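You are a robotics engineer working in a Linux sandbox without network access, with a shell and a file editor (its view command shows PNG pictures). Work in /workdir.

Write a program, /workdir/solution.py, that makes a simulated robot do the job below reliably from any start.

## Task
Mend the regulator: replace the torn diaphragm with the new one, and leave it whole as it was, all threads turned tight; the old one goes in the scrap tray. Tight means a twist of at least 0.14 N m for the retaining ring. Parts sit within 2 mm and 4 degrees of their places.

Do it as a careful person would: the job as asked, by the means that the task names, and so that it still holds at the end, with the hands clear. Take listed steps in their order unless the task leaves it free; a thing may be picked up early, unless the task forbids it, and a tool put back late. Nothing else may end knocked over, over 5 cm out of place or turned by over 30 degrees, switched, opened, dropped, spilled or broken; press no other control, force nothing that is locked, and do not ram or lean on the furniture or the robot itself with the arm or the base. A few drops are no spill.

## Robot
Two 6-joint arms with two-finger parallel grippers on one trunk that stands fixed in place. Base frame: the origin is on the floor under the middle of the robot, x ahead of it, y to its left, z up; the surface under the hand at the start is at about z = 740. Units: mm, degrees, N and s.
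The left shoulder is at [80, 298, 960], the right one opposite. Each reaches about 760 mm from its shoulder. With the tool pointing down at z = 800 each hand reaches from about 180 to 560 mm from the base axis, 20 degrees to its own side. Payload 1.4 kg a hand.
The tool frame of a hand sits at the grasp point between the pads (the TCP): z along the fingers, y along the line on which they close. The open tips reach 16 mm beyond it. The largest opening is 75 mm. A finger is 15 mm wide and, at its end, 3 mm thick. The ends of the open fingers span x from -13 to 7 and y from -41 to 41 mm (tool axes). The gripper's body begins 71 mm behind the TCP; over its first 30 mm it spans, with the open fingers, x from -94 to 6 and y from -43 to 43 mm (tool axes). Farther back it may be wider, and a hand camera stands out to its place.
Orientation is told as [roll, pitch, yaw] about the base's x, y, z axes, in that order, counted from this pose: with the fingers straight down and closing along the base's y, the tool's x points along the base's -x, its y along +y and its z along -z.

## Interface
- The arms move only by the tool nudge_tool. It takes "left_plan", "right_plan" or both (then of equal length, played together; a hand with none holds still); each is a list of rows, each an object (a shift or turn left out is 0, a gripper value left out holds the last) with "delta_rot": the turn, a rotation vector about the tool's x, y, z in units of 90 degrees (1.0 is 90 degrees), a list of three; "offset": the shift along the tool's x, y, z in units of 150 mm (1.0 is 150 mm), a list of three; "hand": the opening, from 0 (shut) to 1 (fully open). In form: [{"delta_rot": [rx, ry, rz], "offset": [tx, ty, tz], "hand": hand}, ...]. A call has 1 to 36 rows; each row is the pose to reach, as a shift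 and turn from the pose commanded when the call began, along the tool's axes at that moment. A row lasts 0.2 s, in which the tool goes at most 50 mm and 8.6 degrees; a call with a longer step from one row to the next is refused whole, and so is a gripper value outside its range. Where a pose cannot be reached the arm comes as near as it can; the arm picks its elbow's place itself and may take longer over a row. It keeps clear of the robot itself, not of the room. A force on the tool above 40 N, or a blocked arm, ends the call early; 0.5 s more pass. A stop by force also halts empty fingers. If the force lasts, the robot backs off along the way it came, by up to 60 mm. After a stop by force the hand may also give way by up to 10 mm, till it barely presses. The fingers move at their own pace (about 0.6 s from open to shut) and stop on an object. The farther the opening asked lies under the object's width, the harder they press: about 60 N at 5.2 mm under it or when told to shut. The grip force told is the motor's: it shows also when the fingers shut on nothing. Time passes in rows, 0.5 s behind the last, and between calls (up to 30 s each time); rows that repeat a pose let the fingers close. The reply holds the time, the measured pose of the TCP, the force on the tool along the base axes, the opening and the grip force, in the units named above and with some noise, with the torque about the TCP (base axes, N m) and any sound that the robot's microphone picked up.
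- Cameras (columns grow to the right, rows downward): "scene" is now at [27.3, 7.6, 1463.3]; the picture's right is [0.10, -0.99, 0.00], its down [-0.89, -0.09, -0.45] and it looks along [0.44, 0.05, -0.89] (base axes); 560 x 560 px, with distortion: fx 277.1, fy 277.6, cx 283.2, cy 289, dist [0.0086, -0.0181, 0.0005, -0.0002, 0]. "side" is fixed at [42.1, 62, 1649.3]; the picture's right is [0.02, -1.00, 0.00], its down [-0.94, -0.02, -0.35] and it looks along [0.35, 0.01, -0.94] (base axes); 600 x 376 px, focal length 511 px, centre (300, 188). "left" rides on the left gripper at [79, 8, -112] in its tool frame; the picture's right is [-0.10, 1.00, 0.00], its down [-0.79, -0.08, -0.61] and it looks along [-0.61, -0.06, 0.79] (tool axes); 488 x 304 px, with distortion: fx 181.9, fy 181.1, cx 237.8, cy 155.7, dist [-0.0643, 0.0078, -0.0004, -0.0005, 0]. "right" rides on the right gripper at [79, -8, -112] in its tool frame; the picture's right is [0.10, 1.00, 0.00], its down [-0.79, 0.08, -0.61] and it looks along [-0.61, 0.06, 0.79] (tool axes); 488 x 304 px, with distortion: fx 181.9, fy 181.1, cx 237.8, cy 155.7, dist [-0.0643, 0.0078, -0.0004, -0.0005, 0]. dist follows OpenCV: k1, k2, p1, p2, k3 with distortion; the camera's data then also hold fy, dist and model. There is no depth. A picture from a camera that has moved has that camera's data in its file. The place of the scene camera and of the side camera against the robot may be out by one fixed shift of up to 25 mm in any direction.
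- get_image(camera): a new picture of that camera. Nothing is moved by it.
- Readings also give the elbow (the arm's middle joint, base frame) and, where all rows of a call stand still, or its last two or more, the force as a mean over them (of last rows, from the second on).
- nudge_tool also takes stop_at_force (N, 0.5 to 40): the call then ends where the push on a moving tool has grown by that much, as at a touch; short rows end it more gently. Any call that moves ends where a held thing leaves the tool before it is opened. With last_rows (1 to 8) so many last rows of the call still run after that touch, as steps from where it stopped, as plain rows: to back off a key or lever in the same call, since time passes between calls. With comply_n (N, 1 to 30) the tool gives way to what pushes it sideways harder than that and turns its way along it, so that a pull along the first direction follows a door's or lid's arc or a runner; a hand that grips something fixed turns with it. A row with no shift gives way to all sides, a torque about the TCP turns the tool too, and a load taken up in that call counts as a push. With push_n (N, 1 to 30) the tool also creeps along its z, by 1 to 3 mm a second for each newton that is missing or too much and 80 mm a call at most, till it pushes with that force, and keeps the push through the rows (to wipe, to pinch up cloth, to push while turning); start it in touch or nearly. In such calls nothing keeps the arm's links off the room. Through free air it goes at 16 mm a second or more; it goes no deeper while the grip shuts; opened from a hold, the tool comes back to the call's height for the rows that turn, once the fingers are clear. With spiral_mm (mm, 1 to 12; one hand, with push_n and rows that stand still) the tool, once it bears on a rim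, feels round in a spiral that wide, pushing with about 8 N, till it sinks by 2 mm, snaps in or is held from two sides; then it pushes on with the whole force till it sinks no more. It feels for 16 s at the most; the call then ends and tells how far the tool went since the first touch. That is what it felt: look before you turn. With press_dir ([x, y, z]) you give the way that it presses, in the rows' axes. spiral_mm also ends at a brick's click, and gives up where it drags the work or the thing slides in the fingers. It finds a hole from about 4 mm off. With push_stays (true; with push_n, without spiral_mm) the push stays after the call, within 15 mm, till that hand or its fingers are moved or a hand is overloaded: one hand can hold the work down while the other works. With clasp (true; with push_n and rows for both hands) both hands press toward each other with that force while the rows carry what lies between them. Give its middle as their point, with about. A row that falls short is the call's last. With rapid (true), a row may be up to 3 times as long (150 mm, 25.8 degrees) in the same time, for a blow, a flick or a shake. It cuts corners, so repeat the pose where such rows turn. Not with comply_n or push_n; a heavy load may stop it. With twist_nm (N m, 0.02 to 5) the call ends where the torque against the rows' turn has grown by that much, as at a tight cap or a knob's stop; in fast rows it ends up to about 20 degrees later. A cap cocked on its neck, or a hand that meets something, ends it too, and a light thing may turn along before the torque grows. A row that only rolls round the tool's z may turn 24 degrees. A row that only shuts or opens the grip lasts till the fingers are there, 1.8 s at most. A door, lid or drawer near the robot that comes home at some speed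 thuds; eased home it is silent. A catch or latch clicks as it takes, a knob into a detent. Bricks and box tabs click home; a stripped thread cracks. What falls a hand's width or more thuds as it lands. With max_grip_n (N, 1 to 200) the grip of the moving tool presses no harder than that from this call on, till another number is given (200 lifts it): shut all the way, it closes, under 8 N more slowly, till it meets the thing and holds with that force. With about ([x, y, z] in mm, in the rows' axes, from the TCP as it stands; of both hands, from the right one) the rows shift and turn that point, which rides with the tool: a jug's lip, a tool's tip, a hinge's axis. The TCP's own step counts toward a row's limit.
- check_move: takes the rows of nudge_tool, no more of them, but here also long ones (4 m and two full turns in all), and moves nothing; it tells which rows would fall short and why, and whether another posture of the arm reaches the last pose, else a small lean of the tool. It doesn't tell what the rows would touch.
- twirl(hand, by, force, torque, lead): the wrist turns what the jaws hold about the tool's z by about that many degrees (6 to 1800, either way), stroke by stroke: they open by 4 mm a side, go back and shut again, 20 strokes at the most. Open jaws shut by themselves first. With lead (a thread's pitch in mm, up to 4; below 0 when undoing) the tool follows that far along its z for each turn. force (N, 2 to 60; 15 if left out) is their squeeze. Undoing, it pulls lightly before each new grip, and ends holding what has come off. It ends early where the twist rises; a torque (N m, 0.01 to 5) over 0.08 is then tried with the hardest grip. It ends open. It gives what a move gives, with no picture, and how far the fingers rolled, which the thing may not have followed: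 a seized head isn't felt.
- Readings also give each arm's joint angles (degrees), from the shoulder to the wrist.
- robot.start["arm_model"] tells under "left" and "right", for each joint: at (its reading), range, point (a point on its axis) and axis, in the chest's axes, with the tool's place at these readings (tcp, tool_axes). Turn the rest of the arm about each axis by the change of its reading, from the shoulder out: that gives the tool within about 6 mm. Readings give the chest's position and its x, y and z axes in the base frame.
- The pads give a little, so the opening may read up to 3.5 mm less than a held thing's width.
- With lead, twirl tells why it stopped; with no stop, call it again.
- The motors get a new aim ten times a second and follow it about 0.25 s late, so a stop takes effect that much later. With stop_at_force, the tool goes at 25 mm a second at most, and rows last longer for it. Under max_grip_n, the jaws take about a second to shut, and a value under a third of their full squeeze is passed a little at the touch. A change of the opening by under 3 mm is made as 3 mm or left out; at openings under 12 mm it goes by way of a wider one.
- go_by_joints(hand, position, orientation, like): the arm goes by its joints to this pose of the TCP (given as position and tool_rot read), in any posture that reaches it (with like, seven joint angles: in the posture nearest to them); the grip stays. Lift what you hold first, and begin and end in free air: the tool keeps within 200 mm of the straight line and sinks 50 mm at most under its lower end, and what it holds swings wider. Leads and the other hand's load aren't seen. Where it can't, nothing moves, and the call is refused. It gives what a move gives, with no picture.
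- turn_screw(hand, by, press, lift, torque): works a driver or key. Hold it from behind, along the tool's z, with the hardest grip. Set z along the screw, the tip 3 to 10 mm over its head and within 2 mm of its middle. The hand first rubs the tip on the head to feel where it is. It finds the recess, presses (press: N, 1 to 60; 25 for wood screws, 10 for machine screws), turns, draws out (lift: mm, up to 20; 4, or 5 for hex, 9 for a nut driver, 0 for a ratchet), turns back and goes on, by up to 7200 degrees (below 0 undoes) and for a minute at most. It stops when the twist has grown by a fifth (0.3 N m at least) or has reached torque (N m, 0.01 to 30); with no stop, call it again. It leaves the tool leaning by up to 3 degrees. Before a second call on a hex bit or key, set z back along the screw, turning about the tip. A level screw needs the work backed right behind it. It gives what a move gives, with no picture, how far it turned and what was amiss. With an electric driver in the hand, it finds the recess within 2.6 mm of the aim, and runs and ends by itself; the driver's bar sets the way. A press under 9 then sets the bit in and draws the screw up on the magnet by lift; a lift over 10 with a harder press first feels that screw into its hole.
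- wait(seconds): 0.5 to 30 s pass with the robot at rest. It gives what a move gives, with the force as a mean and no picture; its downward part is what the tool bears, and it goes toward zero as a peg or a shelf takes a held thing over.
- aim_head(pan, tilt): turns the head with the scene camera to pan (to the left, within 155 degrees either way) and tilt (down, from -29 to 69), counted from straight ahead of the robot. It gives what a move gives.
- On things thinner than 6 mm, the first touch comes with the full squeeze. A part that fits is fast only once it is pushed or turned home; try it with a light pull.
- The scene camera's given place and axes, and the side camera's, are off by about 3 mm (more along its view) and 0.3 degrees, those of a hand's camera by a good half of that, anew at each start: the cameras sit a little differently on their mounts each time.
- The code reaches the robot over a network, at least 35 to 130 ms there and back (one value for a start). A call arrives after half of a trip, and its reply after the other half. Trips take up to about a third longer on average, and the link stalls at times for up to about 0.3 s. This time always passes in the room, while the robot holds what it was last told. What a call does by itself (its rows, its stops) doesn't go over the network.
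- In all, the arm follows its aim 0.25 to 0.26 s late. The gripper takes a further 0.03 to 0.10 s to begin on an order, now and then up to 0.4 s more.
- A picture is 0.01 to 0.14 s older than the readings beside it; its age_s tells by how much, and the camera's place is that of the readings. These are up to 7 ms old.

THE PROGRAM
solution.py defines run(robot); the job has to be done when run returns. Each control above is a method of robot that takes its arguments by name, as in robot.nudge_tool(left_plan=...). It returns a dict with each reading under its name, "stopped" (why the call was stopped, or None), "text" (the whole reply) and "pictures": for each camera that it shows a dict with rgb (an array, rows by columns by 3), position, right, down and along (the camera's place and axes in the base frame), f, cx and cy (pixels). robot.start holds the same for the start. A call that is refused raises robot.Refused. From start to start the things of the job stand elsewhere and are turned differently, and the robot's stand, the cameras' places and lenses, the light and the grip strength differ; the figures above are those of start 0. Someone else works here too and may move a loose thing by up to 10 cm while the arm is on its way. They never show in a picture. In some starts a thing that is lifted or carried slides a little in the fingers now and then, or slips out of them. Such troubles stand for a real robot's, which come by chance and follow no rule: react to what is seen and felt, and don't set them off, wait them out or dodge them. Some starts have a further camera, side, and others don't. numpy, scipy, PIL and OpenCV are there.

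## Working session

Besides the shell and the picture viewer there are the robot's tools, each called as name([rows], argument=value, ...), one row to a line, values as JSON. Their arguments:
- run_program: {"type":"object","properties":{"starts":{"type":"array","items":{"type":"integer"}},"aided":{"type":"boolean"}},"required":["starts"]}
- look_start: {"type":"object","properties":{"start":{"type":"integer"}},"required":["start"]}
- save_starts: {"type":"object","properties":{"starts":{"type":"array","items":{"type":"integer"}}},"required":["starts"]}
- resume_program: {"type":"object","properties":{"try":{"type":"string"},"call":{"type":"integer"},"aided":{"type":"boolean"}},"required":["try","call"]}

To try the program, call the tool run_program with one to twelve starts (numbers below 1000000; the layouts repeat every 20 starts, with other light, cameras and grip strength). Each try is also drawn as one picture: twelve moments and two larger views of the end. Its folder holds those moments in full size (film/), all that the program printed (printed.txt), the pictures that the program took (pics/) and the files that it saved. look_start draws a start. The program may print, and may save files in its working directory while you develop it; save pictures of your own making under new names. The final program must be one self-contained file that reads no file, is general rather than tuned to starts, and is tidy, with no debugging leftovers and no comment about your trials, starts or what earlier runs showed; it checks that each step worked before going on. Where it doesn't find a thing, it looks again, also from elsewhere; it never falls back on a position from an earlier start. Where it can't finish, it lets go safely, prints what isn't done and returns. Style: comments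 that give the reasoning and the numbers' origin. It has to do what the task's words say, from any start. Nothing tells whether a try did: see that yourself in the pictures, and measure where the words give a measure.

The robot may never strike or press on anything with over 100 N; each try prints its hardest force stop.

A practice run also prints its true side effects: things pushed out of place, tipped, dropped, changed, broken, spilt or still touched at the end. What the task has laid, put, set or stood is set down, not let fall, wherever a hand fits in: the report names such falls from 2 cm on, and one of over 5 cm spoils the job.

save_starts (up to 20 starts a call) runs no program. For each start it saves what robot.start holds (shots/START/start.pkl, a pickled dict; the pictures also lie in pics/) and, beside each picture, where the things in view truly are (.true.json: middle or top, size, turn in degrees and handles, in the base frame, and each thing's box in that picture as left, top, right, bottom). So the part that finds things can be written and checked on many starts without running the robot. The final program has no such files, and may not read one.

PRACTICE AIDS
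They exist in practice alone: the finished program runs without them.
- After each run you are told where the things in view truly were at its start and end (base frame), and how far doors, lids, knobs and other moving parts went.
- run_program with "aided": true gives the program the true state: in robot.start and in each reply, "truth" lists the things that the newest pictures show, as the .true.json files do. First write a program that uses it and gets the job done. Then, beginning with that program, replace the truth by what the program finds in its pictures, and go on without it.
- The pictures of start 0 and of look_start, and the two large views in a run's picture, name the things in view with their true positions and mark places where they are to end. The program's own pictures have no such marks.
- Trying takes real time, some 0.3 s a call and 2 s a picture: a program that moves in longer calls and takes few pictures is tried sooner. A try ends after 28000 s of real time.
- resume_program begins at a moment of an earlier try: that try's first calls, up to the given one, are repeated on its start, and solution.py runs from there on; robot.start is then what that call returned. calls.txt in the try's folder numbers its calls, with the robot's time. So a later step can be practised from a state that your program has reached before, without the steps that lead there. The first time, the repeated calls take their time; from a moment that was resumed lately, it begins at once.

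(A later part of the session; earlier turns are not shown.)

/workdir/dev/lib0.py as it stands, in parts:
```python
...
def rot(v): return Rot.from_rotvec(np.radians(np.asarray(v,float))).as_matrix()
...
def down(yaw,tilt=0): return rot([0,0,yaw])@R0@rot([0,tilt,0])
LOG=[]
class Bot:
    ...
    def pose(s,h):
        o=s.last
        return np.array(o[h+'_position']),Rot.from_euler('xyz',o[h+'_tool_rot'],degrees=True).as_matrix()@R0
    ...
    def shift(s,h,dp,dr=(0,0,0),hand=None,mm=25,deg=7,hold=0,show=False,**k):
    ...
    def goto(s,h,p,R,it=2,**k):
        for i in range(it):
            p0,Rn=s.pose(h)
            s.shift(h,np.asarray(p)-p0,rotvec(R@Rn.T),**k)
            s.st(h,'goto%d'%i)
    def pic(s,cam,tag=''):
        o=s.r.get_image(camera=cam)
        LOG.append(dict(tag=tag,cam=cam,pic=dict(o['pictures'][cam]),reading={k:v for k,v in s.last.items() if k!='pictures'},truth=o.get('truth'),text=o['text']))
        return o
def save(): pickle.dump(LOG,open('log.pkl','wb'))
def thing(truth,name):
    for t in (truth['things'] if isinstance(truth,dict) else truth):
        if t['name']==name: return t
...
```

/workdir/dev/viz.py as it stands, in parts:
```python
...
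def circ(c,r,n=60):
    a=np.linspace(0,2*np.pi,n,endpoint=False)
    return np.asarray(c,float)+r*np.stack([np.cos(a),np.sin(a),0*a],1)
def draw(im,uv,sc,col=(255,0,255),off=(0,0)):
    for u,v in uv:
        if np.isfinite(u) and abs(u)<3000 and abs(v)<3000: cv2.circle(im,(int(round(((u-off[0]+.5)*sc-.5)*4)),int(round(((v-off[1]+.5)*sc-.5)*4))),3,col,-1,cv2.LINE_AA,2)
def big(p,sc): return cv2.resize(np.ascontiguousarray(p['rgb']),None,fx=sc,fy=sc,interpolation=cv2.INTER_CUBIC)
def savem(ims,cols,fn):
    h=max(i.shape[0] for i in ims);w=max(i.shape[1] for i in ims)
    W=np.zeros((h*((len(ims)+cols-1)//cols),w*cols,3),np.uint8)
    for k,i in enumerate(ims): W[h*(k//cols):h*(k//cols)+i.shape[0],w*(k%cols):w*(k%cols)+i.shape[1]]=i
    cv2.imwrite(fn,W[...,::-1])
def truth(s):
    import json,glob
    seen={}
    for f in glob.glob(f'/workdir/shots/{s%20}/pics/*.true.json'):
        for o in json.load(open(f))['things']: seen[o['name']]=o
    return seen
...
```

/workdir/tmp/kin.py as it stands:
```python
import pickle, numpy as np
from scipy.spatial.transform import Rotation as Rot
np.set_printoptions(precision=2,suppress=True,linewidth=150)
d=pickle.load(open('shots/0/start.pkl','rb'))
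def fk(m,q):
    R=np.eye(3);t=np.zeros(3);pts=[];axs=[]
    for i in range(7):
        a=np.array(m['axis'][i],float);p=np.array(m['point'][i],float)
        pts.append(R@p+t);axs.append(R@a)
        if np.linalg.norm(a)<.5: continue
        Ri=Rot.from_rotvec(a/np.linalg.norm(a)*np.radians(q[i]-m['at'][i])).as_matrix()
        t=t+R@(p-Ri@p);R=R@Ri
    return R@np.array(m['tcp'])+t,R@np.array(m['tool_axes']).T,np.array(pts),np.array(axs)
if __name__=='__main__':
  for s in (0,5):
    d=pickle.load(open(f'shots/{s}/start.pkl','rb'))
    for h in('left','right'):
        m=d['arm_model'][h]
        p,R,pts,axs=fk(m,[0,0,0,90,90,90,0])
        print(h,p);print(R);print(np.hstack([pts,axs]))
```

```bash
cd /workdir; cat > dev/e6.py <<'EOF'
def run(robot):
    b=Bot(robot)
    c=np.array(thing(b.truth,'retaining ring')['centre'])
    rng=np.random.default_rng(1)
    def park(h):
        s=1 if h=='left' else -1
        p,R=b.pose(h)
        if p[2]<900: b.goto(h,[p[0],p[1],920],R,it=1)
        b.goto(h,[300,370*s,960],down(0),it=1)
    park('left');park('right')
    b.pic('scene','parked')
    for h in ('left','right'):
        s=1 if h=='left' else -1
        sh=np.array([60,300*s]);
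        for off,z,dy,tilt,side in (((-30,60*s),900,0,12,0),((0,0),870,0,20,0),((0,0),835,0,20,0),((0,0),835,35,20,0),((0,0),835,0,20,0),((0,0),835,-35,20,0),((0,0),835,0,20,0),
                              ((0,0),835,0,35,0),((-50,60*s),800,0,12,0),((-50,60*s),800,50,12,0),((-50,60*s),800,-50,12,0),((-50,70*s),830,0,0,25),((-50,70*s),830,0,0,-25),((-50,70*s),800,0,-10,0),((-55,135) if s>0 else (30,-195),820,0,12,0)):
            q=c[:2]+off;d=q-sh;n=np.linalg.norm(d)
            if n>505: q=sh+d*505/n
            if tilt<5 and n>440: q=sh+d*440/n
            q[0]=max(q[0],305)
            yaw=np.degrees(np.arctan2(d[1],d[0]))
            b.goto(h,np.r_[q,z],down(yaw+dy,-tilt)@rot([side,0,0]),it=1,hold=2)
            b.pic(h)
        for hand in (0,.3,.8,1):
            b.shift(h,[0,0,0],hand=hand,hold=3); b.pic(h,'hand')
        park(h)
    LOG[0]['arm_model']=robot.start['arm_model']
    save()
EOF
cat dev/lib0.py dev/e6.py | sed 's/s.st(h,.goto%d.%i)/pass/' > solution.py
```

```text
(no output)
```

run_program(starts=[0,3,7,11,12,18], aided=true)

```text
start 0: the program ran to its end; ended at 98 s after 83 calls; force stops 0; side effects: none; picture: runs/007_start0/film.png
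truly, at the start (base frame, mm): new diaphragm middle [325.0, 205.0, 771.0], turned 90.0 degrees; purge cover middle [380.0, 70.0, 792.0], turned -90.0 degrees; retaining ring middle [380.0, 70.0, 785.0], turned -90.0 degrees; scrap top [410.0, -125.0, 755.0], turned -90.0 degrees; scrap tray middle [410.0, -125.0, 765.0], turned -90.0 degrees; regulator case middle [363.0, 68.0, 769.0], turned -90.0 degrees; regulator job board middle [355.0, 70.0, 752.0], turned -90.0 degrees; regulator leaflet middle [645.0, 73.0, 873.0], turned -94.0 degrees
truly, at the end (base frame, mm): new diaphragm middle [325.0, 205.0, 771.0], turned 90.0 degrees; purge cover middle [380.0, 70.0, 792.0], turned -90.0 degrees; retaining ring middle [380.0, 70.0, 785.0], turned -90.0 degrees; scrap top [410.0, -125.0, 755.0], turned -90.0 degrees; blue hose middle [502.0, -355.0, 744.0]; red hose middle [502.0, -473.0, 744.0]; scrap tray middle [410.0, -125.0, 765.0], turned -90.0 degrees; regulator case middle [363.0, 68.0, 769.0], turned -90.0 degrees; blue hose plug middle [608.0, -387.0, 747.0], turned -90.0 degrees; blue hose plug middle [608.0, -323.0, 747.0], turned -90.0 degrees; regulator job board middle [355.0, 70.0, 752.0], turned -90.0 degrees; red hose plug middle [608.0, -441.0, 747.0], turned -90.0 degrees; red hose plug middle [608.0, -505.0, 747.0], turned -90.0 degrees; green hose plug middle [608.0, -559.0, 747.0], turned -90.0 degrees

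start 3: the program ran to its end; ended at 97 s after 83 calls; force stops 0; side effects: none; picture: runs/007_start3/film.png
truly, at the start (base frame, mm): new diaphragm middle [375.0, 155.0, 771.0], turned 90.0 degrees; purge cover middle [430.0, 20.0, 792.0], turned -90.0 degrees; retaining ring middle [430.0, 20.0, 785.0], turned -90.0 degrees; scrap top [460.0, -175.0, 755.0], turned -90.0 degrees; scrap tray middle [460.0, -175.0, 765.0], turned -90.0 degrees; regulator case middle [413.0, 18.0, 769.0], turned -90.0 degrees; regulator job board middle [405.0, 20.0, 752.0], turned -90.0 degrees; regulator leaflet middle [671.0, -79.0, 873.0], turned -92.0 degrees; blue hose middle [552.0, -405.0, 744.0]
truly, at the end (base frame, mm): new diaphragm middle [375.0, 155.0, 771.0], turned 90.0 degrees; purge cover middle [430.0, 20.0, 792.0], turned -90.0 degrees; retaining ring middle [430.0, 20.0, 785.0], turned -90.0 degrees; scrap top [460.0, -175.0, 755.0], turned -90.0 degrees; scrap tray middle [460.0, -175.0, 765.0], turned -90.0 degrees; blue hose middle [552.0, -405.0, 744.0]; red hose middle [552.0, -523.0, 744.0]; blue hose plug middle [658.0, -373.0, 747.0], turned -90.0 degrees; regulator case middle [413.0, 18.0, 769.0], turned -90.0 degrees; blue hose plug middle [658.0, -437.0, 747.0], turned -90.0 degrees; regulator job board middle [405.0, 20.0, 752.0], turned -90.0 degrees; red hose plug middle [658.0, -491.0, 747.0], turned -90.0 degrees

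start 7: the program ran to its end; ended at 99 s after 83 calls; force stops 0; side effects: none; picture: runs/007_start7/film.png
truly, at the start (base frame, mm): new diaphragm middle [275.0, 105.0, 771.0], turned 90.0 degrees; purge cover middle [330.0, -30.0, 792.0], turned -90.0 degrees; retaining ring middle [330.0, -30.0, 785.0], turned -90.0 degrees; scrap top [360.0, -225.0, 755.0], turned -90.0 degrees; scrap tray middle [360.0, -225.0, 765.0], turned -90.0 degrees; regulator case middle [313.0, -32.0, 769.0], turned -90.0 degrees; regulator job board middle [305.0, -30.0, 752.0], turned -90.0 degrees; regulator leaflet middle [621.0, -66.0, 873.0], turned -84.0 degrees; blue hose middle [452.0, -455.0, 744.0]; blue hose plug middle [557.0, -423.0, 747.0], turned -90.0 degrees; blue hose plug middle [557.0, -487.0, 747.0], turned -90.0 degrees; red hose middle [452.0, -573.0, 744.0]
truly, at the end (base frame, mm): new diaphragm middle [275.0, 105.0, 771.0], turned 90.0 degrees; purge cover middle [331.0, -30.0, 792.0], turned -88.0 degrees; retaining ring middle [331.0, -30.0, 785.0], turned -88.0 degrees; scrap top [360.0, -225.0, 755.0], turned -90.0 degrees; scrap tray middle [360.0, -225.0, 765.0], turned -90.0 degrees; blue hose middle [452.0, -455.0, 744.0]; red hose middle [452.0, -573.0, 744.0]; blue hose plug middle [557.0, -423.0, 747.0], turned -90.0 degrees; blue hose plug middle [557.0, -487.0, 747.0], turned -90.0 degrees; regulator case middle [314.0, -33.0, 769.0], turned -88.0 degrees; regulator job board middle [305.0, -30.0, 752.0], turned -90.0 degrees; red hose plug middle [557.0, -605.0, 747.0], turned -90.0 degrees; green hose plug middle [557.0, -659.0, 747.0], turned -90.0 degrees

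start 11: the program ran to its end; ended at 105 s after 83 calls; force stops 0; side effects: none; picture: runs/007_start11/film.png
truly, at the start (base frame, mm): new diaphragm middle [425.0, 105.0, 771.0], turned 90.0 degrees; purge cover middle [480.0, -30.0, 792.0], turned -90.0 degrees; retaining ring middle [480.0, -30.0, 785.0], turned -90.0 degrees; scrap top [510.0, -225.0, 755.0], turned -90.0 degrees; regulator case middle [463.0, -32.0, 769.0], turned -90.0 degrees; scrap tray middle [510.0, -225.0, 765.0], turned -90.0 degrees; regulator job board middle [455.0, -30.0, 752.0], turned -90.0 degrees
truly, at the end (base frame, mm): new diaphragm middle [425.0, 105.0, 771.0], turned 90.0 degrees; purge cover middle [480.0, -30.0, 792.0], turned -90.0 degrees; retaining ring middle [480.0, -30.0, 785.0], turned -90.0 degrees; scrap top [510.0, -225.0, 755.0], turned -90.0 degrees; scrap tray middle [510.0, -225.0, 765.0], turned -90.0 degrees; blue hose middle [602.0, -455.0, 744.0]; red hose middle [602.0, -573.0, 744.0]; regulator case middle [463.0, -32.0, 769.0], turned -90.0 degrees; regulator job board middle [455.0, -30.0, 752.0], turned -90.0 degrees

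start 12: the program ran to its end; ended at 95 s after 83 calls; force stops 0; side effects: none; picture: runs/007_start12/film.png
truly, at the start (base frame, mm): new diaphragm middle [275.0, 155.0, 771.0], turned 90.0 degrees; purge cover middle [330.0, 20.0, 792.0], turned -90.0 degrees; retaining ring middle [330.0, 20.0, 785.0], turned -90.0 degrees; scrap top [360.0, -175.0, 755.0], turned -90.0 degrees; scrap tray middle [360.0, -175.0, 765.0], turned -90.0 degrees; regulator case middle [313.0, 18.0, 769.0], turned -90.0 degrees; regulator job board middle [305.0, 20.0, 752.0], turned -90.0 degrees; regulator leaflet middle [600.0, 11.0, 873.0], turned -92.0 degrees; blue hose middle [452.0, -405.0, 744.0]; blue hose plug middle [558.0, -373.0, 747.0], turned -90.0 degrees
truly, at the end (base frame, mm): new diaphragm middle [275.0, 155.0, 771.0], turned 90.0 degrees; purge cover middle [330.0, 20.0, 792.0], turned -89.0 degrees; retaining ring middle [330.0, 20.0, 785.0], turned -89.0 degrees; scrap top [360.0, -175.0, 755.0], turned -90.0 degrees; blue hose middle [452.0, -405.0, 744.0]; scrap tray middle [360.0, -175.0, 765.0], turned -90.0 degrees; red hose middle [452.0, -523.0, 744.0]; blue hose plug middle [558.0, -373.0, 747.0], turned -90.0 degrees; blue hose plug middle [558.0, -437.0, 747.0], turned -90.0 degrees; red hose plug middle [558.0, -491.0, 747.0], turned -90.0 degrees; red hose plug middle [558.0, -555.0, 747.0], turned -90.0 degrees; regulator case middle [313.0, 17.0, 769.0], turned -89.0 degrees; regulator job board middle [305.0, 20.0, 752.0], turned -90.0 degrees; green hose plug middle [558.0, -609.0, 747.0], turned -90.0 degrees

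start 18: the program ran to its end; ended at 96 s after 83 calls; force stops 0; side effects: none; picture: runs/007_start18/film.png
truly, at the start (base frame, mm): new diaphragm middle [425.0, 55.0, 771.0], turned 90.0 degrees; purge cover middle [480.0, -80.0, 792.0], turned -90.0 degrees; retaining ring middle [480.0, -80.0, 785.0], turned -90.0 degrees; scrap top [510.0, -275.0, 755.0], turned -90.0 degrees; scrap tray middle [510.0, -275.0, 765.0], turned -90.0 degrees; regulator case middle [463.0, -82.0, 769.0], turned -90.0 degrees; regulator job board middle [455.0, -80.0, 752.0], turned -90.0 degrees
truly, at the end (base frame, mm): new diaphragm middle [425.0, 55.0, 771.0], turned 90.0 degrees; purge cover middle [480.0, -80.0, 792.0], turned -90.0 degrees; retaining ring middle [480.0, -80.0, 785.0], turned -90.0 degrees; scrap top [510.0, -275.0, 755.0], turned -90.0 degrees; scrap tray middle [510.0, -275.0, 765.0], turned -90.0 degrees; regulator case middle [463.0, -82.0, 769.0], turned -90.0 degrees; regulator job board middle [455.0, -80.0, 752.0], turned -90.0 degrees; blue hose middle [603.0, -505.0, 744.0]
```

```bash
cd /workdir; cat > dev/vis0.py <<'EOF'
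import numpy as np, cv2
from scipy.spatial.transform import Rotation as Rot
from scipy.ndimage import uniform_filter1d, gaussian_filter1d
def rot(v): return Rot.from_rotvec(np.radians(np.asarray(v,float))).as_matrix()
def rotvec(R): return np.degrees(Rot.from_matrix(R).as_rotvec())
MAT_Z=751.
HALF=np.array([140.,280.])
class View:
    def __init__(s,pic):
        s.rgb=np.asarray(pic['rgb'],np.float32); s.h,s.w=s.rgb.shape[:2]
        s.f=np.array([pic['f'],pic.get('fy',pic['f'])]); s.c=np.array([pic['cx'],pic['cy']])
        s.dist=np.asarray(pic.get('dist',np.zeros(5)),float)
        s.t=np.array(pic['position'],float); s.R=Rot.from_matrix(np.array([pic['right'],pic['down'],pic['along']],float).T).as_matrix()
    def project(s,X,t=None,R=None):
        c=(np.asarray(X,float)-(s.t if t is None else t))@(s.R if R is None else R)
        z=np.maximum(c[...,2],1e-3); x,y=c[...,0]/z,c[...,1]/z
        k1,k2,p1,p2,k3=s.dist; r2=x*x+y*y
        far=r2>4; r2=np.minimum(r2,4)
        g=1+r2*(k1+r2*(k2+r2*k3))
        return np.stack([x*g+2*p1*x*y+p2*(r2+2*x*x)*~far,y*g+p1*(r2+2*y*y)*~far+2*p2*x*y],-1)*s.f+s.c
    def inside(s,uv,m=1): return (uv[...,0]>=m)&(uv[...,1]>=m)&(uv[...,0]<=s.w-1-m)&(uv[...,1]<=s.h-1-m)
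    def colours(s,uv):
        m=np.clip(uv,-1e4,1e4).astype(np.float32).reshape(len(uv),-1,2)
        return cv2.remap(s.rgb,m[...,0],m[...,1],cv2.INTER_LINEAR,borderMode=cv2.BORDER_CONSTANT).reshape(uv.shape[:-1]+(3,))
def blueness(c): return np.log((c[...,2]+4)/(c[...,0]+4))
def outline(centre,step=5):
    P,T=[],[]
    cs=HALF*np.array([[1,1],[-1,1],[-1,-1],[1,-1],[1,1]])
    for a,b in zip(cs,cs[1:]):
        n=int(np.linalg.norm(b-a)/step); P.append(np.linspace(a,b,n+1)[2:-2]); T.append(np.tile((b-a)/np.linalg.norm(b-a),(n-3,1)))
    P,T=np.vstack(P),np.vstack(T)
    return np.c_[P+centre[:2],np.full(len(P),MAT_Z)],np.c_[T,np.zeros(len(T))]
def profiles(v,X,T,reach,wide=1.):
    u=v.project(X); tg=v.project(X+T*.2)-u; ln=np.linalg.norm(tg,axis=1)+1e-9; tg/=ln[:,None]
    n=np.c_[-tg[:,1],tg[:,0]]
    n*=np.sign(((v.project(X+np.cross(T,[0,0,.2]))-u)*n).sum(1))[:,None]
    s=np.arange(-reach,reach+.01,.5)
    line=u[:,None]+s[None,:,None]*n[:,None]
    c=sum(v.colours(line+k*wide*tg[:,None]) for k in(-1,0,1))/3
    return u,n,s,c,v.inside(line,2),ln*5
def mat_colour(v,centre):
    g=np.stack(np.meshgrid(np.linspace(-.8,.8,15),np.linspace(-.9,.9,31)),-1).reshape(-1,2)*HALF+centre[:2]
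    uv=v.project(np.c_[g,np.full(len(g),MAT_Z)]); c=v.colours(uv[v.inside(uv)])
    c=c[c[:,1]>.6*np.percentile(c[:,1],85)]
    return np.median(c,0)
def mat_edges(v,centre,reach,mat):
    X,T=outline(centre)
    ok=v.inside(v.project(X),-reach); X,T=X[ok],T[ok]
    u,n,s,c,ins,scale=profiles(v,X,T,reach+6)
    m=uniform_filter1d(c,7,axis=1); a,b=m[:,:-12],m[:,12:]; s0=s[6:-6]
    drop=blueness(a)-blueness(b)
    good=(abs(blueness(a)-blueness(mat))<.13)&(drop>.11)&(drop<.65)&(b[...,1]>.6*a[...,1])&(b[...,1]<1.7*a[...,1])&(a[...,1]>.3*mat[1])&ins[:,:-12]&ins[:,12:]&(abs(s0)<=reach)
    g=-np.gradient(gaussian_filter1d(blueness(c),2,axis=1),axis=1)[:,6:-6]
    k=np.argmax(np.where(good,g,-1),1); i=np.arange(len(k)); ok=good[i,k]&(k>0)&(k<len(s0)-1)
    i,k=i[ok],k[ok]
    l,c0,r=g[i,k-1],g[i,k],g[i,k+1]; ok=(c0>=l)&(c0>=r)
    d=s0[k]+.25*(l-r)/np.minimum(l-2*c0+r,-1e-9)
    i,d=i[ok],d[ok]
    return X[i],u[i]+d[:,None]*n[i],n[i],np.minimum(1,scale[i]*5/3)
def solve(res,x0,prior,scale,weight=1,its=6):
    x=np.array(x0,float)
    for it in range(its):
        r=res(x); J=np.stack([(res(x+e*1e-3)-r)/1e-3 for e in np.eye(len(x))],1)
        w=weight/(1+(r/scale)**2)**2/scale**2
        H=J.T@(J*w[:,None])+np.diag(1/np.square(prior))
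        x=x-np.linalg.solve(H,J.T@(w*r)+x/np.square(prior))
    return x,res(x),np.linalg.inv(H)
def fit_mat(v,centre,reaches=(36,12,4,3)):
    t0,R0=v.t.copy(),v.R.copy(); x=np.zeros(6); prior=np.array([25,25,15,5,5,5.])
    for reach in reaches:
        mat=mat_colour(v,centre)
        X,uv,n,w=mat_edges(v,centre,reach,mat)
        res=lambda x:((v.project(X,t0+x[:3],rot(x[3:])@R0)-uv)*n).sum(1)
        for sc in (reach/1.5,reach/3,reach/5): x,r,C=solve(res,x,prior,sc,w,3)
        v.t,v.R=t0+x[:3],rot(x[3:])@R0
    return x,r,C,(X,uv,n,w)
EOF
cat > tmp/o.py <<'EOF'
import sys; sys.path.insert(0,'dev')
from viz import *
from vis0 import *
import time
ims=[];out={}
for s in (0,3,7,11,12,18):
    L=pickle.load(open(f'runs/007_start{s}/log.pkl','rb'));T=truth(s);c=np.array(T['regulator job board']['centre'])
    out[s]=[]
    for k,e in enumerate(L[1:]):
        v=View(e['pic']);t=time.time();x,r,C,E=fit_mat(v,c)
        out[s].append((e['cam'],e['tag'],e['reading'],e['pic']|{'rgb':None},v.t,v.R,C,E,r))
        if s in (0,) or (abs(r)<1).mean()<.8: print(s,k,e['cam'],x,len(r),'in %.2f rms %.2f'%((abs(r)<1).mean(),r[abs(r)<1].std()),np.sqrt(np.diag(C)),'%.2fs'%(time.time()-t))
        if (s,k) in ((0,2),(7,3),(7,8),(11,2),(18,23),(12,29)):
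            im=big(e['pic'],1.3);draw(im,E[1],1.3);draw(im,v.project(circ(np.r_[T['retaining ring']['centre'][:2],792],29.5)),1.3,(255,0,0));ims.append(im)
pickle.dump(out,open('tmp/cal.pkl','wb'))
savem(ims,3,'tmp/a.png')
EOF
python3 tmp/o.py
```

```text
0 0 left [-12.51  -5.57  -0.74   0.03  -4.29  -0.11] 180 in 1.00 rms 0.20 [1.02 0.98 0.64 0.1  0.19 0.07] 0.03s
0 1 left [-6.22 -0.25  3.65 -0.19 -2.99  0.13] 146 in 1.00 rms 0.09 [1.51 1.64 0.74 0.1  0.3  0.08] 0.02s
0 2 left [-0.05  0.39 -0.32 -0.71 -2.73 -0.49] 108 in 1.00 rms 0.09 [16.52 22.93  9.92  1.65  0.94  1.91] 0.02s
0 3 left [ 33.38   7.99 -18.74   1.65  -1.66   2.39] 91 in 0.97 rms 0.14 [ 2.5  19.67  3.76  1.25  1.04  1.64] 0.02s
0 4 left [-0.64  0.18 -0.43 -0.67 -2.74 -0.74] 107 in 1.00 rms 0.09 [16.92 22.88  9.68  1.61  0.94  1.95] 0.02s
0 5 left [-6.02 -1.89  5.24  0.   -3.15 -0.01] 134 in 1.00 rms 0.12 [3.43 3.38 0.35 0.09 0.69 0.07] 0.02s
0 6 left [-0.28  0.55 -0.55 -0.64 -2.78 -0.5 ] 106 in 1.00 rms 0.07 [16.67 22.99  9.81  1.62  0.92  1.92] 0.02s
0 7 left [ 1.25  0.06  0.67 -0.73 -2.66 -0.34] 102 in 1.00 rms 0.10 [18.31 23.23  8.41  1.4   0.84  2.15] 0.02s
0 8 left [-6.18  0.69  1.6  -0.09 -3.04 -0.35] 168 in 1.00 rms 0.09 [0.9  2.69 1.06 0.06 0.27 0.04] 0.03s
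0 9 left [-4.91 -9.08  0.23  0.23 -2.96 -0.2 ] 95 in 1.00 rms 0.11 [10.61 16.78  2.36  1.3   1.33  2.29] 0.02s
0 10 left [-4.91  3.49  5.56 -0.08 -3.06 -0.03] 107 in 1.00 rms 0.12 [2.73 3.38 0.74 0.1  0.57 0.09] 0.02s
0 11 left [-5.22  3.41  0.29  0.49 -3.44 -0.69] 158 in 1.00 rms 0.08 [2.16 3.29 1.19 0.08 0.47 0.06] 0.03s
0 12 left [-10.46  -5.95  -4.68  -0.68  -4.06  -0.47] 133 in 1.00 rms 0.20 [0.52 1.24 0.58 0.11 0.15 0.11] 0.02s
0 13 left [-7.16 -8.01 -1.98  0.15 -3.47 -0.92] 143 in 1.00 rms 0.13 [0.51 0.5  0.31 0.06 0.12 0.04] 0.03s
0 14 left [-6.98 -3.32 -0.1   0.59 -3.49 -0.45] 141 in 1.00 rms 0.12 [0.47 0.77 0.82 0.09 0.16 0.07] 0.03s
0 15 left [-6.62 -2.68 -0.21  0.48 -3.44 -0.32] 150 in 1.00 rms 0.12 [0.41 0.68 0.7  0.08 0.14 0.07] 0.03s
0 16 left [-6.67 -2.84 -0.27  0.5  -3.48 -0.36] 143 in 1.00 rms 0.13 [0.43 0.71 0.75 0.08 0.15 0.07] 0.03s
0 17 left [-6.52 -2.9  -0.02  0.51 -3.42 -0.33] 134 in 1.00 rms 0.11 [0.48 0.77 0.83 0.09 0.17 0.07] 0.03s
0 18 left [-6.78 -2.82 -0.22  0.51 -3.48 -0.36] 141 in 1.00 rms 0.13 [0.47 0.78 0.83 0.09 0.16 0.07] 0.03s
0 19 right [ 0.37 -3.89  6.51 -3.44 -2.48  1.8 ] 195 in 1.00 rms 0.09 [2.03 2.04 0.88 0.09 0.37 0.06] 0.03s
0 20 right [ 0.71 -2.22  4.83 -3.57 -2.65  1.35] 169 in 1.00 rms 0.09 [1.25 1.33 0.41 0.09 0.23 0.06] 0.03s
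0 21 right [ 0.97 -1.78  4.12 -3.64 -2.68  1.3 ] 164 in 1.00 rms 0.09 [1.13 1.37 0.36 0.07 0.23 0.06] 0.03s
0 22 right [ 2.57  0.62  7.41 -3.37 -2.79  1.76] 136 in 1.00 rms 0.09 [1.36 1.74 0.32 0.1  0.27 0.09] 0.02s
0 23 right [ 1.16 -2.46  3.75 -3.64 -2.64  1.38] 166 in 1.00 rms 0.08 [1.06 1.34 0.33 0.06 0.21 0.06] 0.02s
0 24 right [ 2.45 -4.19 -1.75 -3.65 -2.35  1.83] 106 in 1.00 rms 0.08 [17.73 22.16  9.41  1.63  1.    2.09] 0.02s
0 25 right [-0.21 -1.27  3.93 -3.71 -2.68  1.58] 165 in 1.00 rms 0.08 [1.05 1.36 0.36 0.06 0.21 0.06] 0.02s
0 26 right [-0.51 -1.73  2.49 -3.76 -2.75  0.53] 162 in 1.00 rms 0.07 [1.03 1.64 0.44 0.08 0.2  0.1 ] 0.02s
0 27 right [ 1.33 -2.94  4.33 -3.47 -2.67  2.  ] 142 in 1.00 rms 0.09 [1.49 3.54 1.07 0.08 0.36 0.05] 0.03s
0 28 right [10.   -0.43  9.17 -3.14 -1.6   2.11] 109 in 1.00 rms 0.06 [17.43 24.84  1.21  0.09  3.56  0.12] 0.02s
0 29 right [ 0.3  -2.06 -3.31 -3.74 -2.35  2.48] 88 in 1.00 rms 0.08 [2.33 4.8  1.19 0.3  0.28 0.53] 0.02s
0 30 right [ 1.47 -0.52  4.88 -3.27 -2.52  2.59] 129 in 1.00 rms 0.06 [3.56 2.66 3.25 0.13 0.88 0.04] 0.03s
0 31 right [ 2.98 -2.18  3.74 -2.79 -2.7   2.78] 107 in 1.00 rms 0.10 [2.13 4.67 0.57 0.22 0.42 0.14] 0.02s
0 32 right [ 3.   -0.38  4.19 -2.8  -2.34  3.14] 151 in 1.00 rms 0.07 [0.78 2.59 0.33 0.12 0.16 0.07] 0.03s
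0 33 right [ 1.28  1.33  4.98 -3.98 -1.19  1.97] 119 in 1.00 rms 0.08 [1.9  1.18 1.65 0.19 0.25 0.17] 0.02s
0 34 right [ 1.13  1.01  4.43 -3.96 -1.21  1.96] 149 in 1.00 rms 0.08 [1.86 1.13 1.57 0.18 0.24 0.17] 0.02s
0 35 right [ 0.98  1.35  5.44 -3.98 -1.24  1.94] 138 in 1.00 rms 0.07 [1.85 1.15 1.58 0.18 0.24 0.17] 0.02s
0 36 right [ 1.79  0.33  4.6  -3.87 -1.12  1.95] 124 in 1.00 rms 0.09 [1.99 1.24 1.7  0.2  0.25 0.18] 0.02s
0 37 right [ 1.25  0.75  4.93 -3.91 -1.2   1.88] 121 in 1.00 rms 0.08 [1.9  1.17 1.63 0.19 0.24 0.17] 0.02s
```

View /workdir/tmp/a.png

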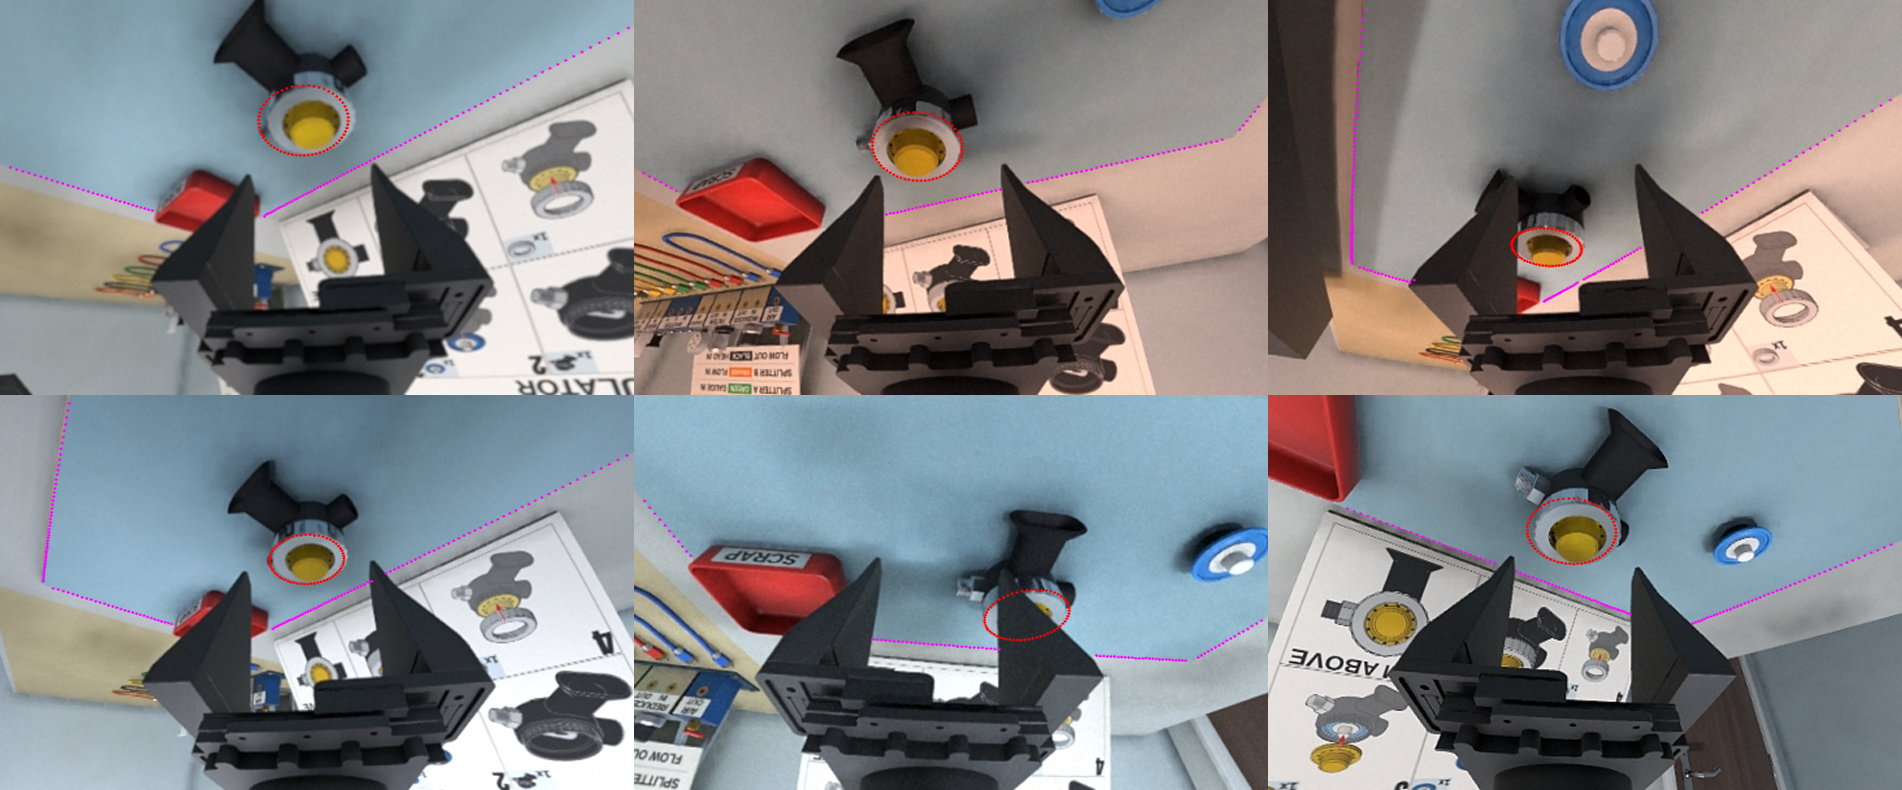

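```bash
cd /workdir; cat > tmp/cal.py <<'EOF'
import sys; sys.path.insert(0,'dev'); sys.path.insert(0,'tmp')
from viz import *
from vis0 import *
from kin import fk
from scipy.optimize import least_squares
D=pickle.load(open('tmp/cal.pkl','rb'))
J=[0,1,3,4,5,6]
def prep(s,h):
    m=pickle.load(open(f'shots/{s}/start.pkl','rb'))['arm_model'][h];out=[]
    c=np.array(truth(s)['regulator job board']['centre'])
    for cam,tag,r,pic,t,R,C,E,res in D[s]:
        if cam!=h: continue
        p,Rt,pts,axs=fk(m,r[h+'_joint angles']);pts=pts[J]+[0,0,960];axs=axs[J];p=p+[0,0,960]
        v=View(pic|{'rgb':np.zeros((304,488,3))})
        ms=[(2,.5*(pts[1]+pts[2]),1.3),(3,.5*(pts[2]+pts[3]),1.0),(4,pts[4],.45),(6,p+Rt@[-44,0,-120],.9)]
        tau=np.array([sum(np.cross(q-pts[i],[0,0,-9.81*w])@axs[i] for k,q,w in ms if k>i)/1000 for i in range(6)])
        X=E[0].copy();out.append(dict(v=v,pts=pts,axs=axs,tau=tau,X=X,uv=E[1],n=E[2],w=np.sqrt(E[3])*(abs(res)<.7),rel=(X-c)[:,:2],q=np.array(r[h+'_joint angles'])[J],p=p,Rt=Rt,tag=tag))
    return out
def pose(o,dq,cam):
    v=o['v'];t=v.t+o['Rt']@cam[:3];R=rot(o['Rt']@cam[3:])@v.R
    for i in range(5,-1,-1):
        Q=rot(o['axs'][i]*dq[i]);t=o['pts'][i]+Q@(t-o['pts'][i]);R=Q@R
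    return t,R
def resid(o,dq,cam,g):
    t,R=pose(o,dq,cam);X=o['X'].copy();X[:,:2]+=np.where(abs(o['rel'])>HALF-.01,np.sign(o['rel'])*g[0],0)
    return (((o['v'].project(X,t,R)+g[1:3]-o['uv'])*o['n']).sum(1)-g[3])*o['w']
if __name__=='__main__':
  for s in D:
    for h in('left','right'):
        O=prep(s,h)[:15]
        for mode in (0,1):
            def f(x):
                return np.concatenate([resid(o,x[:6]+mode*x[6:12]*o['tau'],x[12:18],x[18:22])/.3 for o in O]+[x[:6]/3,x[6:12]/.5,x[12:15]/2,x[15:18]/.3,x[18:22]/1])
            r=least_squares(f,np.zeros(22));x=r.x
            print(s,h,mode,'off',x[:6],'k',x[7:11],'cam',x[12:18],'g',x[18:],'rms %.2f'%(np.sqrt(np.mean(r.fun[:-22]**2))*.3))
EOF
time python3 tmp/cal.py
```

```text
0 left 0 off [ 0.65 -0.35  1.52 -3.34  1.13 -0.09] k [-0.  0. -0. -0.] cam [-1.38 -4.53 -5.6  -0.01 -0.    0.14] g [-2.61 -2.9   0.94  0.88] rms 1.19
0 left 1 off [ 0.57 -3.17  2.09 -3.15  0.87  0.01] k [0.16 0.05 0.8  0.66] cam [-1.82 -2.88  2.86 -0.33 -0.29  0.22] g [-5.35 -1.53  0.03 -0.76] rms 1.11
0 right 0 off [ 0.76  1.23 -1.2   0.83  3.59 -2.3 ] k [ 0.  0. -0.  0.] cam [ -3.39   3.73 -10.51   0.3    0.67   0.23] g [5.22 1.31 2.82 3.15] rms 0.88
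0 right 1 off [ 0.66  1.9  -1.91  0.6   3.4  -2.37] k [-0.03  0.03  0.88 -2.06] cam [-1.89  4.95 -6.76  0.56  0.42  0.28] g [0.97 0.55 1.31 1.64] rms 0.59
3 left 0 off [-0.75 -0.07  1.37 -2.75 -2.77 -2.7 ] k [-0. -0.  0.  0.] cam [ 0.79 -1.92 -9.21  0.21  0.13  0.01] g [-1.18 -1.26  0.73  1.04] rms 0.57
3 left 1 off [-0.74 -4.41  3.27 -2.5  -2.92 -2.82] k [ 0.23 -0.2   1.4   2.53] cam [ 1.23 -0.75  3.54 -0.17 -0.13 -0.13] g [-2.7   0.1  -0.44 -0.18] rms 0.37
3 right 0 off [ 0.68 -1.42  2.44 -4.26  0.21 -2.92] k [ 0. -0. -0.  0.] cam [ 3.97  3.61 -2.03 -0.15  0.06 -0.31] g [-3.76 -0.12 -0.17 -0.33] rms 0.63
3 right 1 off [ 0.58 -5.98  4.87 -4.2  -0.01 -3.37] k [ 0.27 -0.27  0.98  3.48] cam [4.14 4.42 7.06 0.2  0.16 0.  ] g [-3.38 -0.62 -1.64 -0.86] rms 0.41
7 left 0 off [-1.12  2.72 -1.47  2.23  0.08  1.79] k [-0.  0. -0. -0.] cam [ -4.95   2.8  -12.06   0.33   0.03  -1.41] g [3.99 2.22 6.1  3.68] rms 1.23
7 left 1 off [-1.45  1.97 -1.88  2.19 -0.52  2.17] k [-0.05  0.15  1.45 -1.03] cam [-2.09  3.25 -0.07 -0.56  0.25 -0.8 ] g [-1.22  4.22  0.29  1.01] rms 0.70
7 right 0 off [-0.15  2.01 -0.93 -0.32  0.13 -0.19] k [ 0. -0. -0. -0.] cam [-2.86  1.98 -6.34 -0.53 -0.09  0.35] g [-0.75  1.47  0.99  0.74] rms 0.75
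7 right 1 off [-0.35  0.45 -0.68 -0.7  -0.14 -0.52] k [ 0.03  0.13  0.86 -0.58] cam [-3.83  3.75  0.18 -0.1   0.41  0.48] g [-2.28  1.02 -0.92  0.23] rms 0.50
11 left 0 off [ 0.1   0.02  0.62 -0.95  0.52  0.21] k [-0. -0. -0. -0.] cam [-2.07 -2.64 -2.6   0.    0.42 -0.22] g [ 0.67 -1.54  1.3   1.45] rms 0.62
11 left 1 off [ 0.11 -2.24  1.34 -0.4   0.34  0.61] k [ 0.12 -0.18  1.4   1.46] cam [-0.56 -0.33  8.5  -0.33 -0.13  0.02] g [-2.34  0.23  0.36 -0.07] rms 0.43
11 right 0 off [ 0.47 -0.38  1.97 -3.1   0.84  1.16] k [-0. -0.  0.  0.] cam [ 1.78  1.52 -8.13 -0.01 -0.05  0.02] g [-2.32  0.28  0.3   0.97] rms 0.55
11 right 1 off [ 0.3  -4.43  3.63 -2.81  0.49  1.1 ] k [ 0.22 -0.2   1.18  1.52] cam [ 2.7   1.52  2.67  0.38 -0.16 -0.05] g [-3.55 -0.72 -0.99 -0.57] rms 0.33
12 left 0 off [-0.42  1.58 -0.61  0.39  0.1  -0.76] k [ 0. -0.  0.  0.] cam [  0.6    1.22 -11.37   0.27   0.21   0.29] g [ 2.26 -0.94  2.47  2.53] rms 0.88
12 left 1 off [-0.74  0.06 -0.32  0.36 -0.36 -0.89] k [ 0.03  0.03  1.18 -1.22] cam [ 2.39  0.59 -2.26 -0.35  0.13  0.34] g [-1.77  0.55 -0.38  0.3 ] rms 0.49
12 right 0 off [ 0.7   1.41 -0.48  0.13  2.51  4.43] k [ 0.  0. -0.  0.] cam [-4.56 -3.83 -8.5  -0.17  0.01 -1.58] g [-0.06  0.08  3.16  1.75] rms 0.78
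12 right 1 off [ 0.44  0.73 -1.   -0.36  2.15  3.22] k [-0.02  0.26  0.7  -1.  ] cam [-4.49 -0.04 -2.47  0.26  0.7  -0.7 ] g [-2.36 -0.11 -0.57  0.79] rms 0.48
18 left 0 off [ 0.3   4.8  -7.82  5.71  4.13 10.78] k [-0.  0.  0. -0.] cam [ -1.06  13.43 -26.81   2.15   2.92  12.46] g [ 20.9  -12.99   3.46   6.01] rms 4.22
18 left 1 off [ 0.6  -4.87 27.68  5.04  4.72 10.62] k [ 0.74 -7.77  9.45 -1.03] cam [18.64 14.29 -8.98  0.78 -2.66 10.22] g [19.78 -1.4  13.    1.86] rms 3.10
18 right 0 off [-0.65 -0.01  1.63 -2.9  -1.84 -1.87] k [-0. -0.  0. -0.] cam [-1.46  0.66 -7.27 -0.2   0.05  0.05] g [-2.52 -0.95  0.15  0.9 ] rms 0.50
18 right 1 off [-0.77 -2.49  2.23 -2.74 -2.12 -1.89] k [0.11 0.03 0.8  1.6 ] cam [-2.25  0.95  1.48  0.17  0.09 -0.02] g [-3.49 -1.64 -0.64  0.41] rms 0.40
real	0m9.569s
user	0m18.418s
sys	0m0.141s
```

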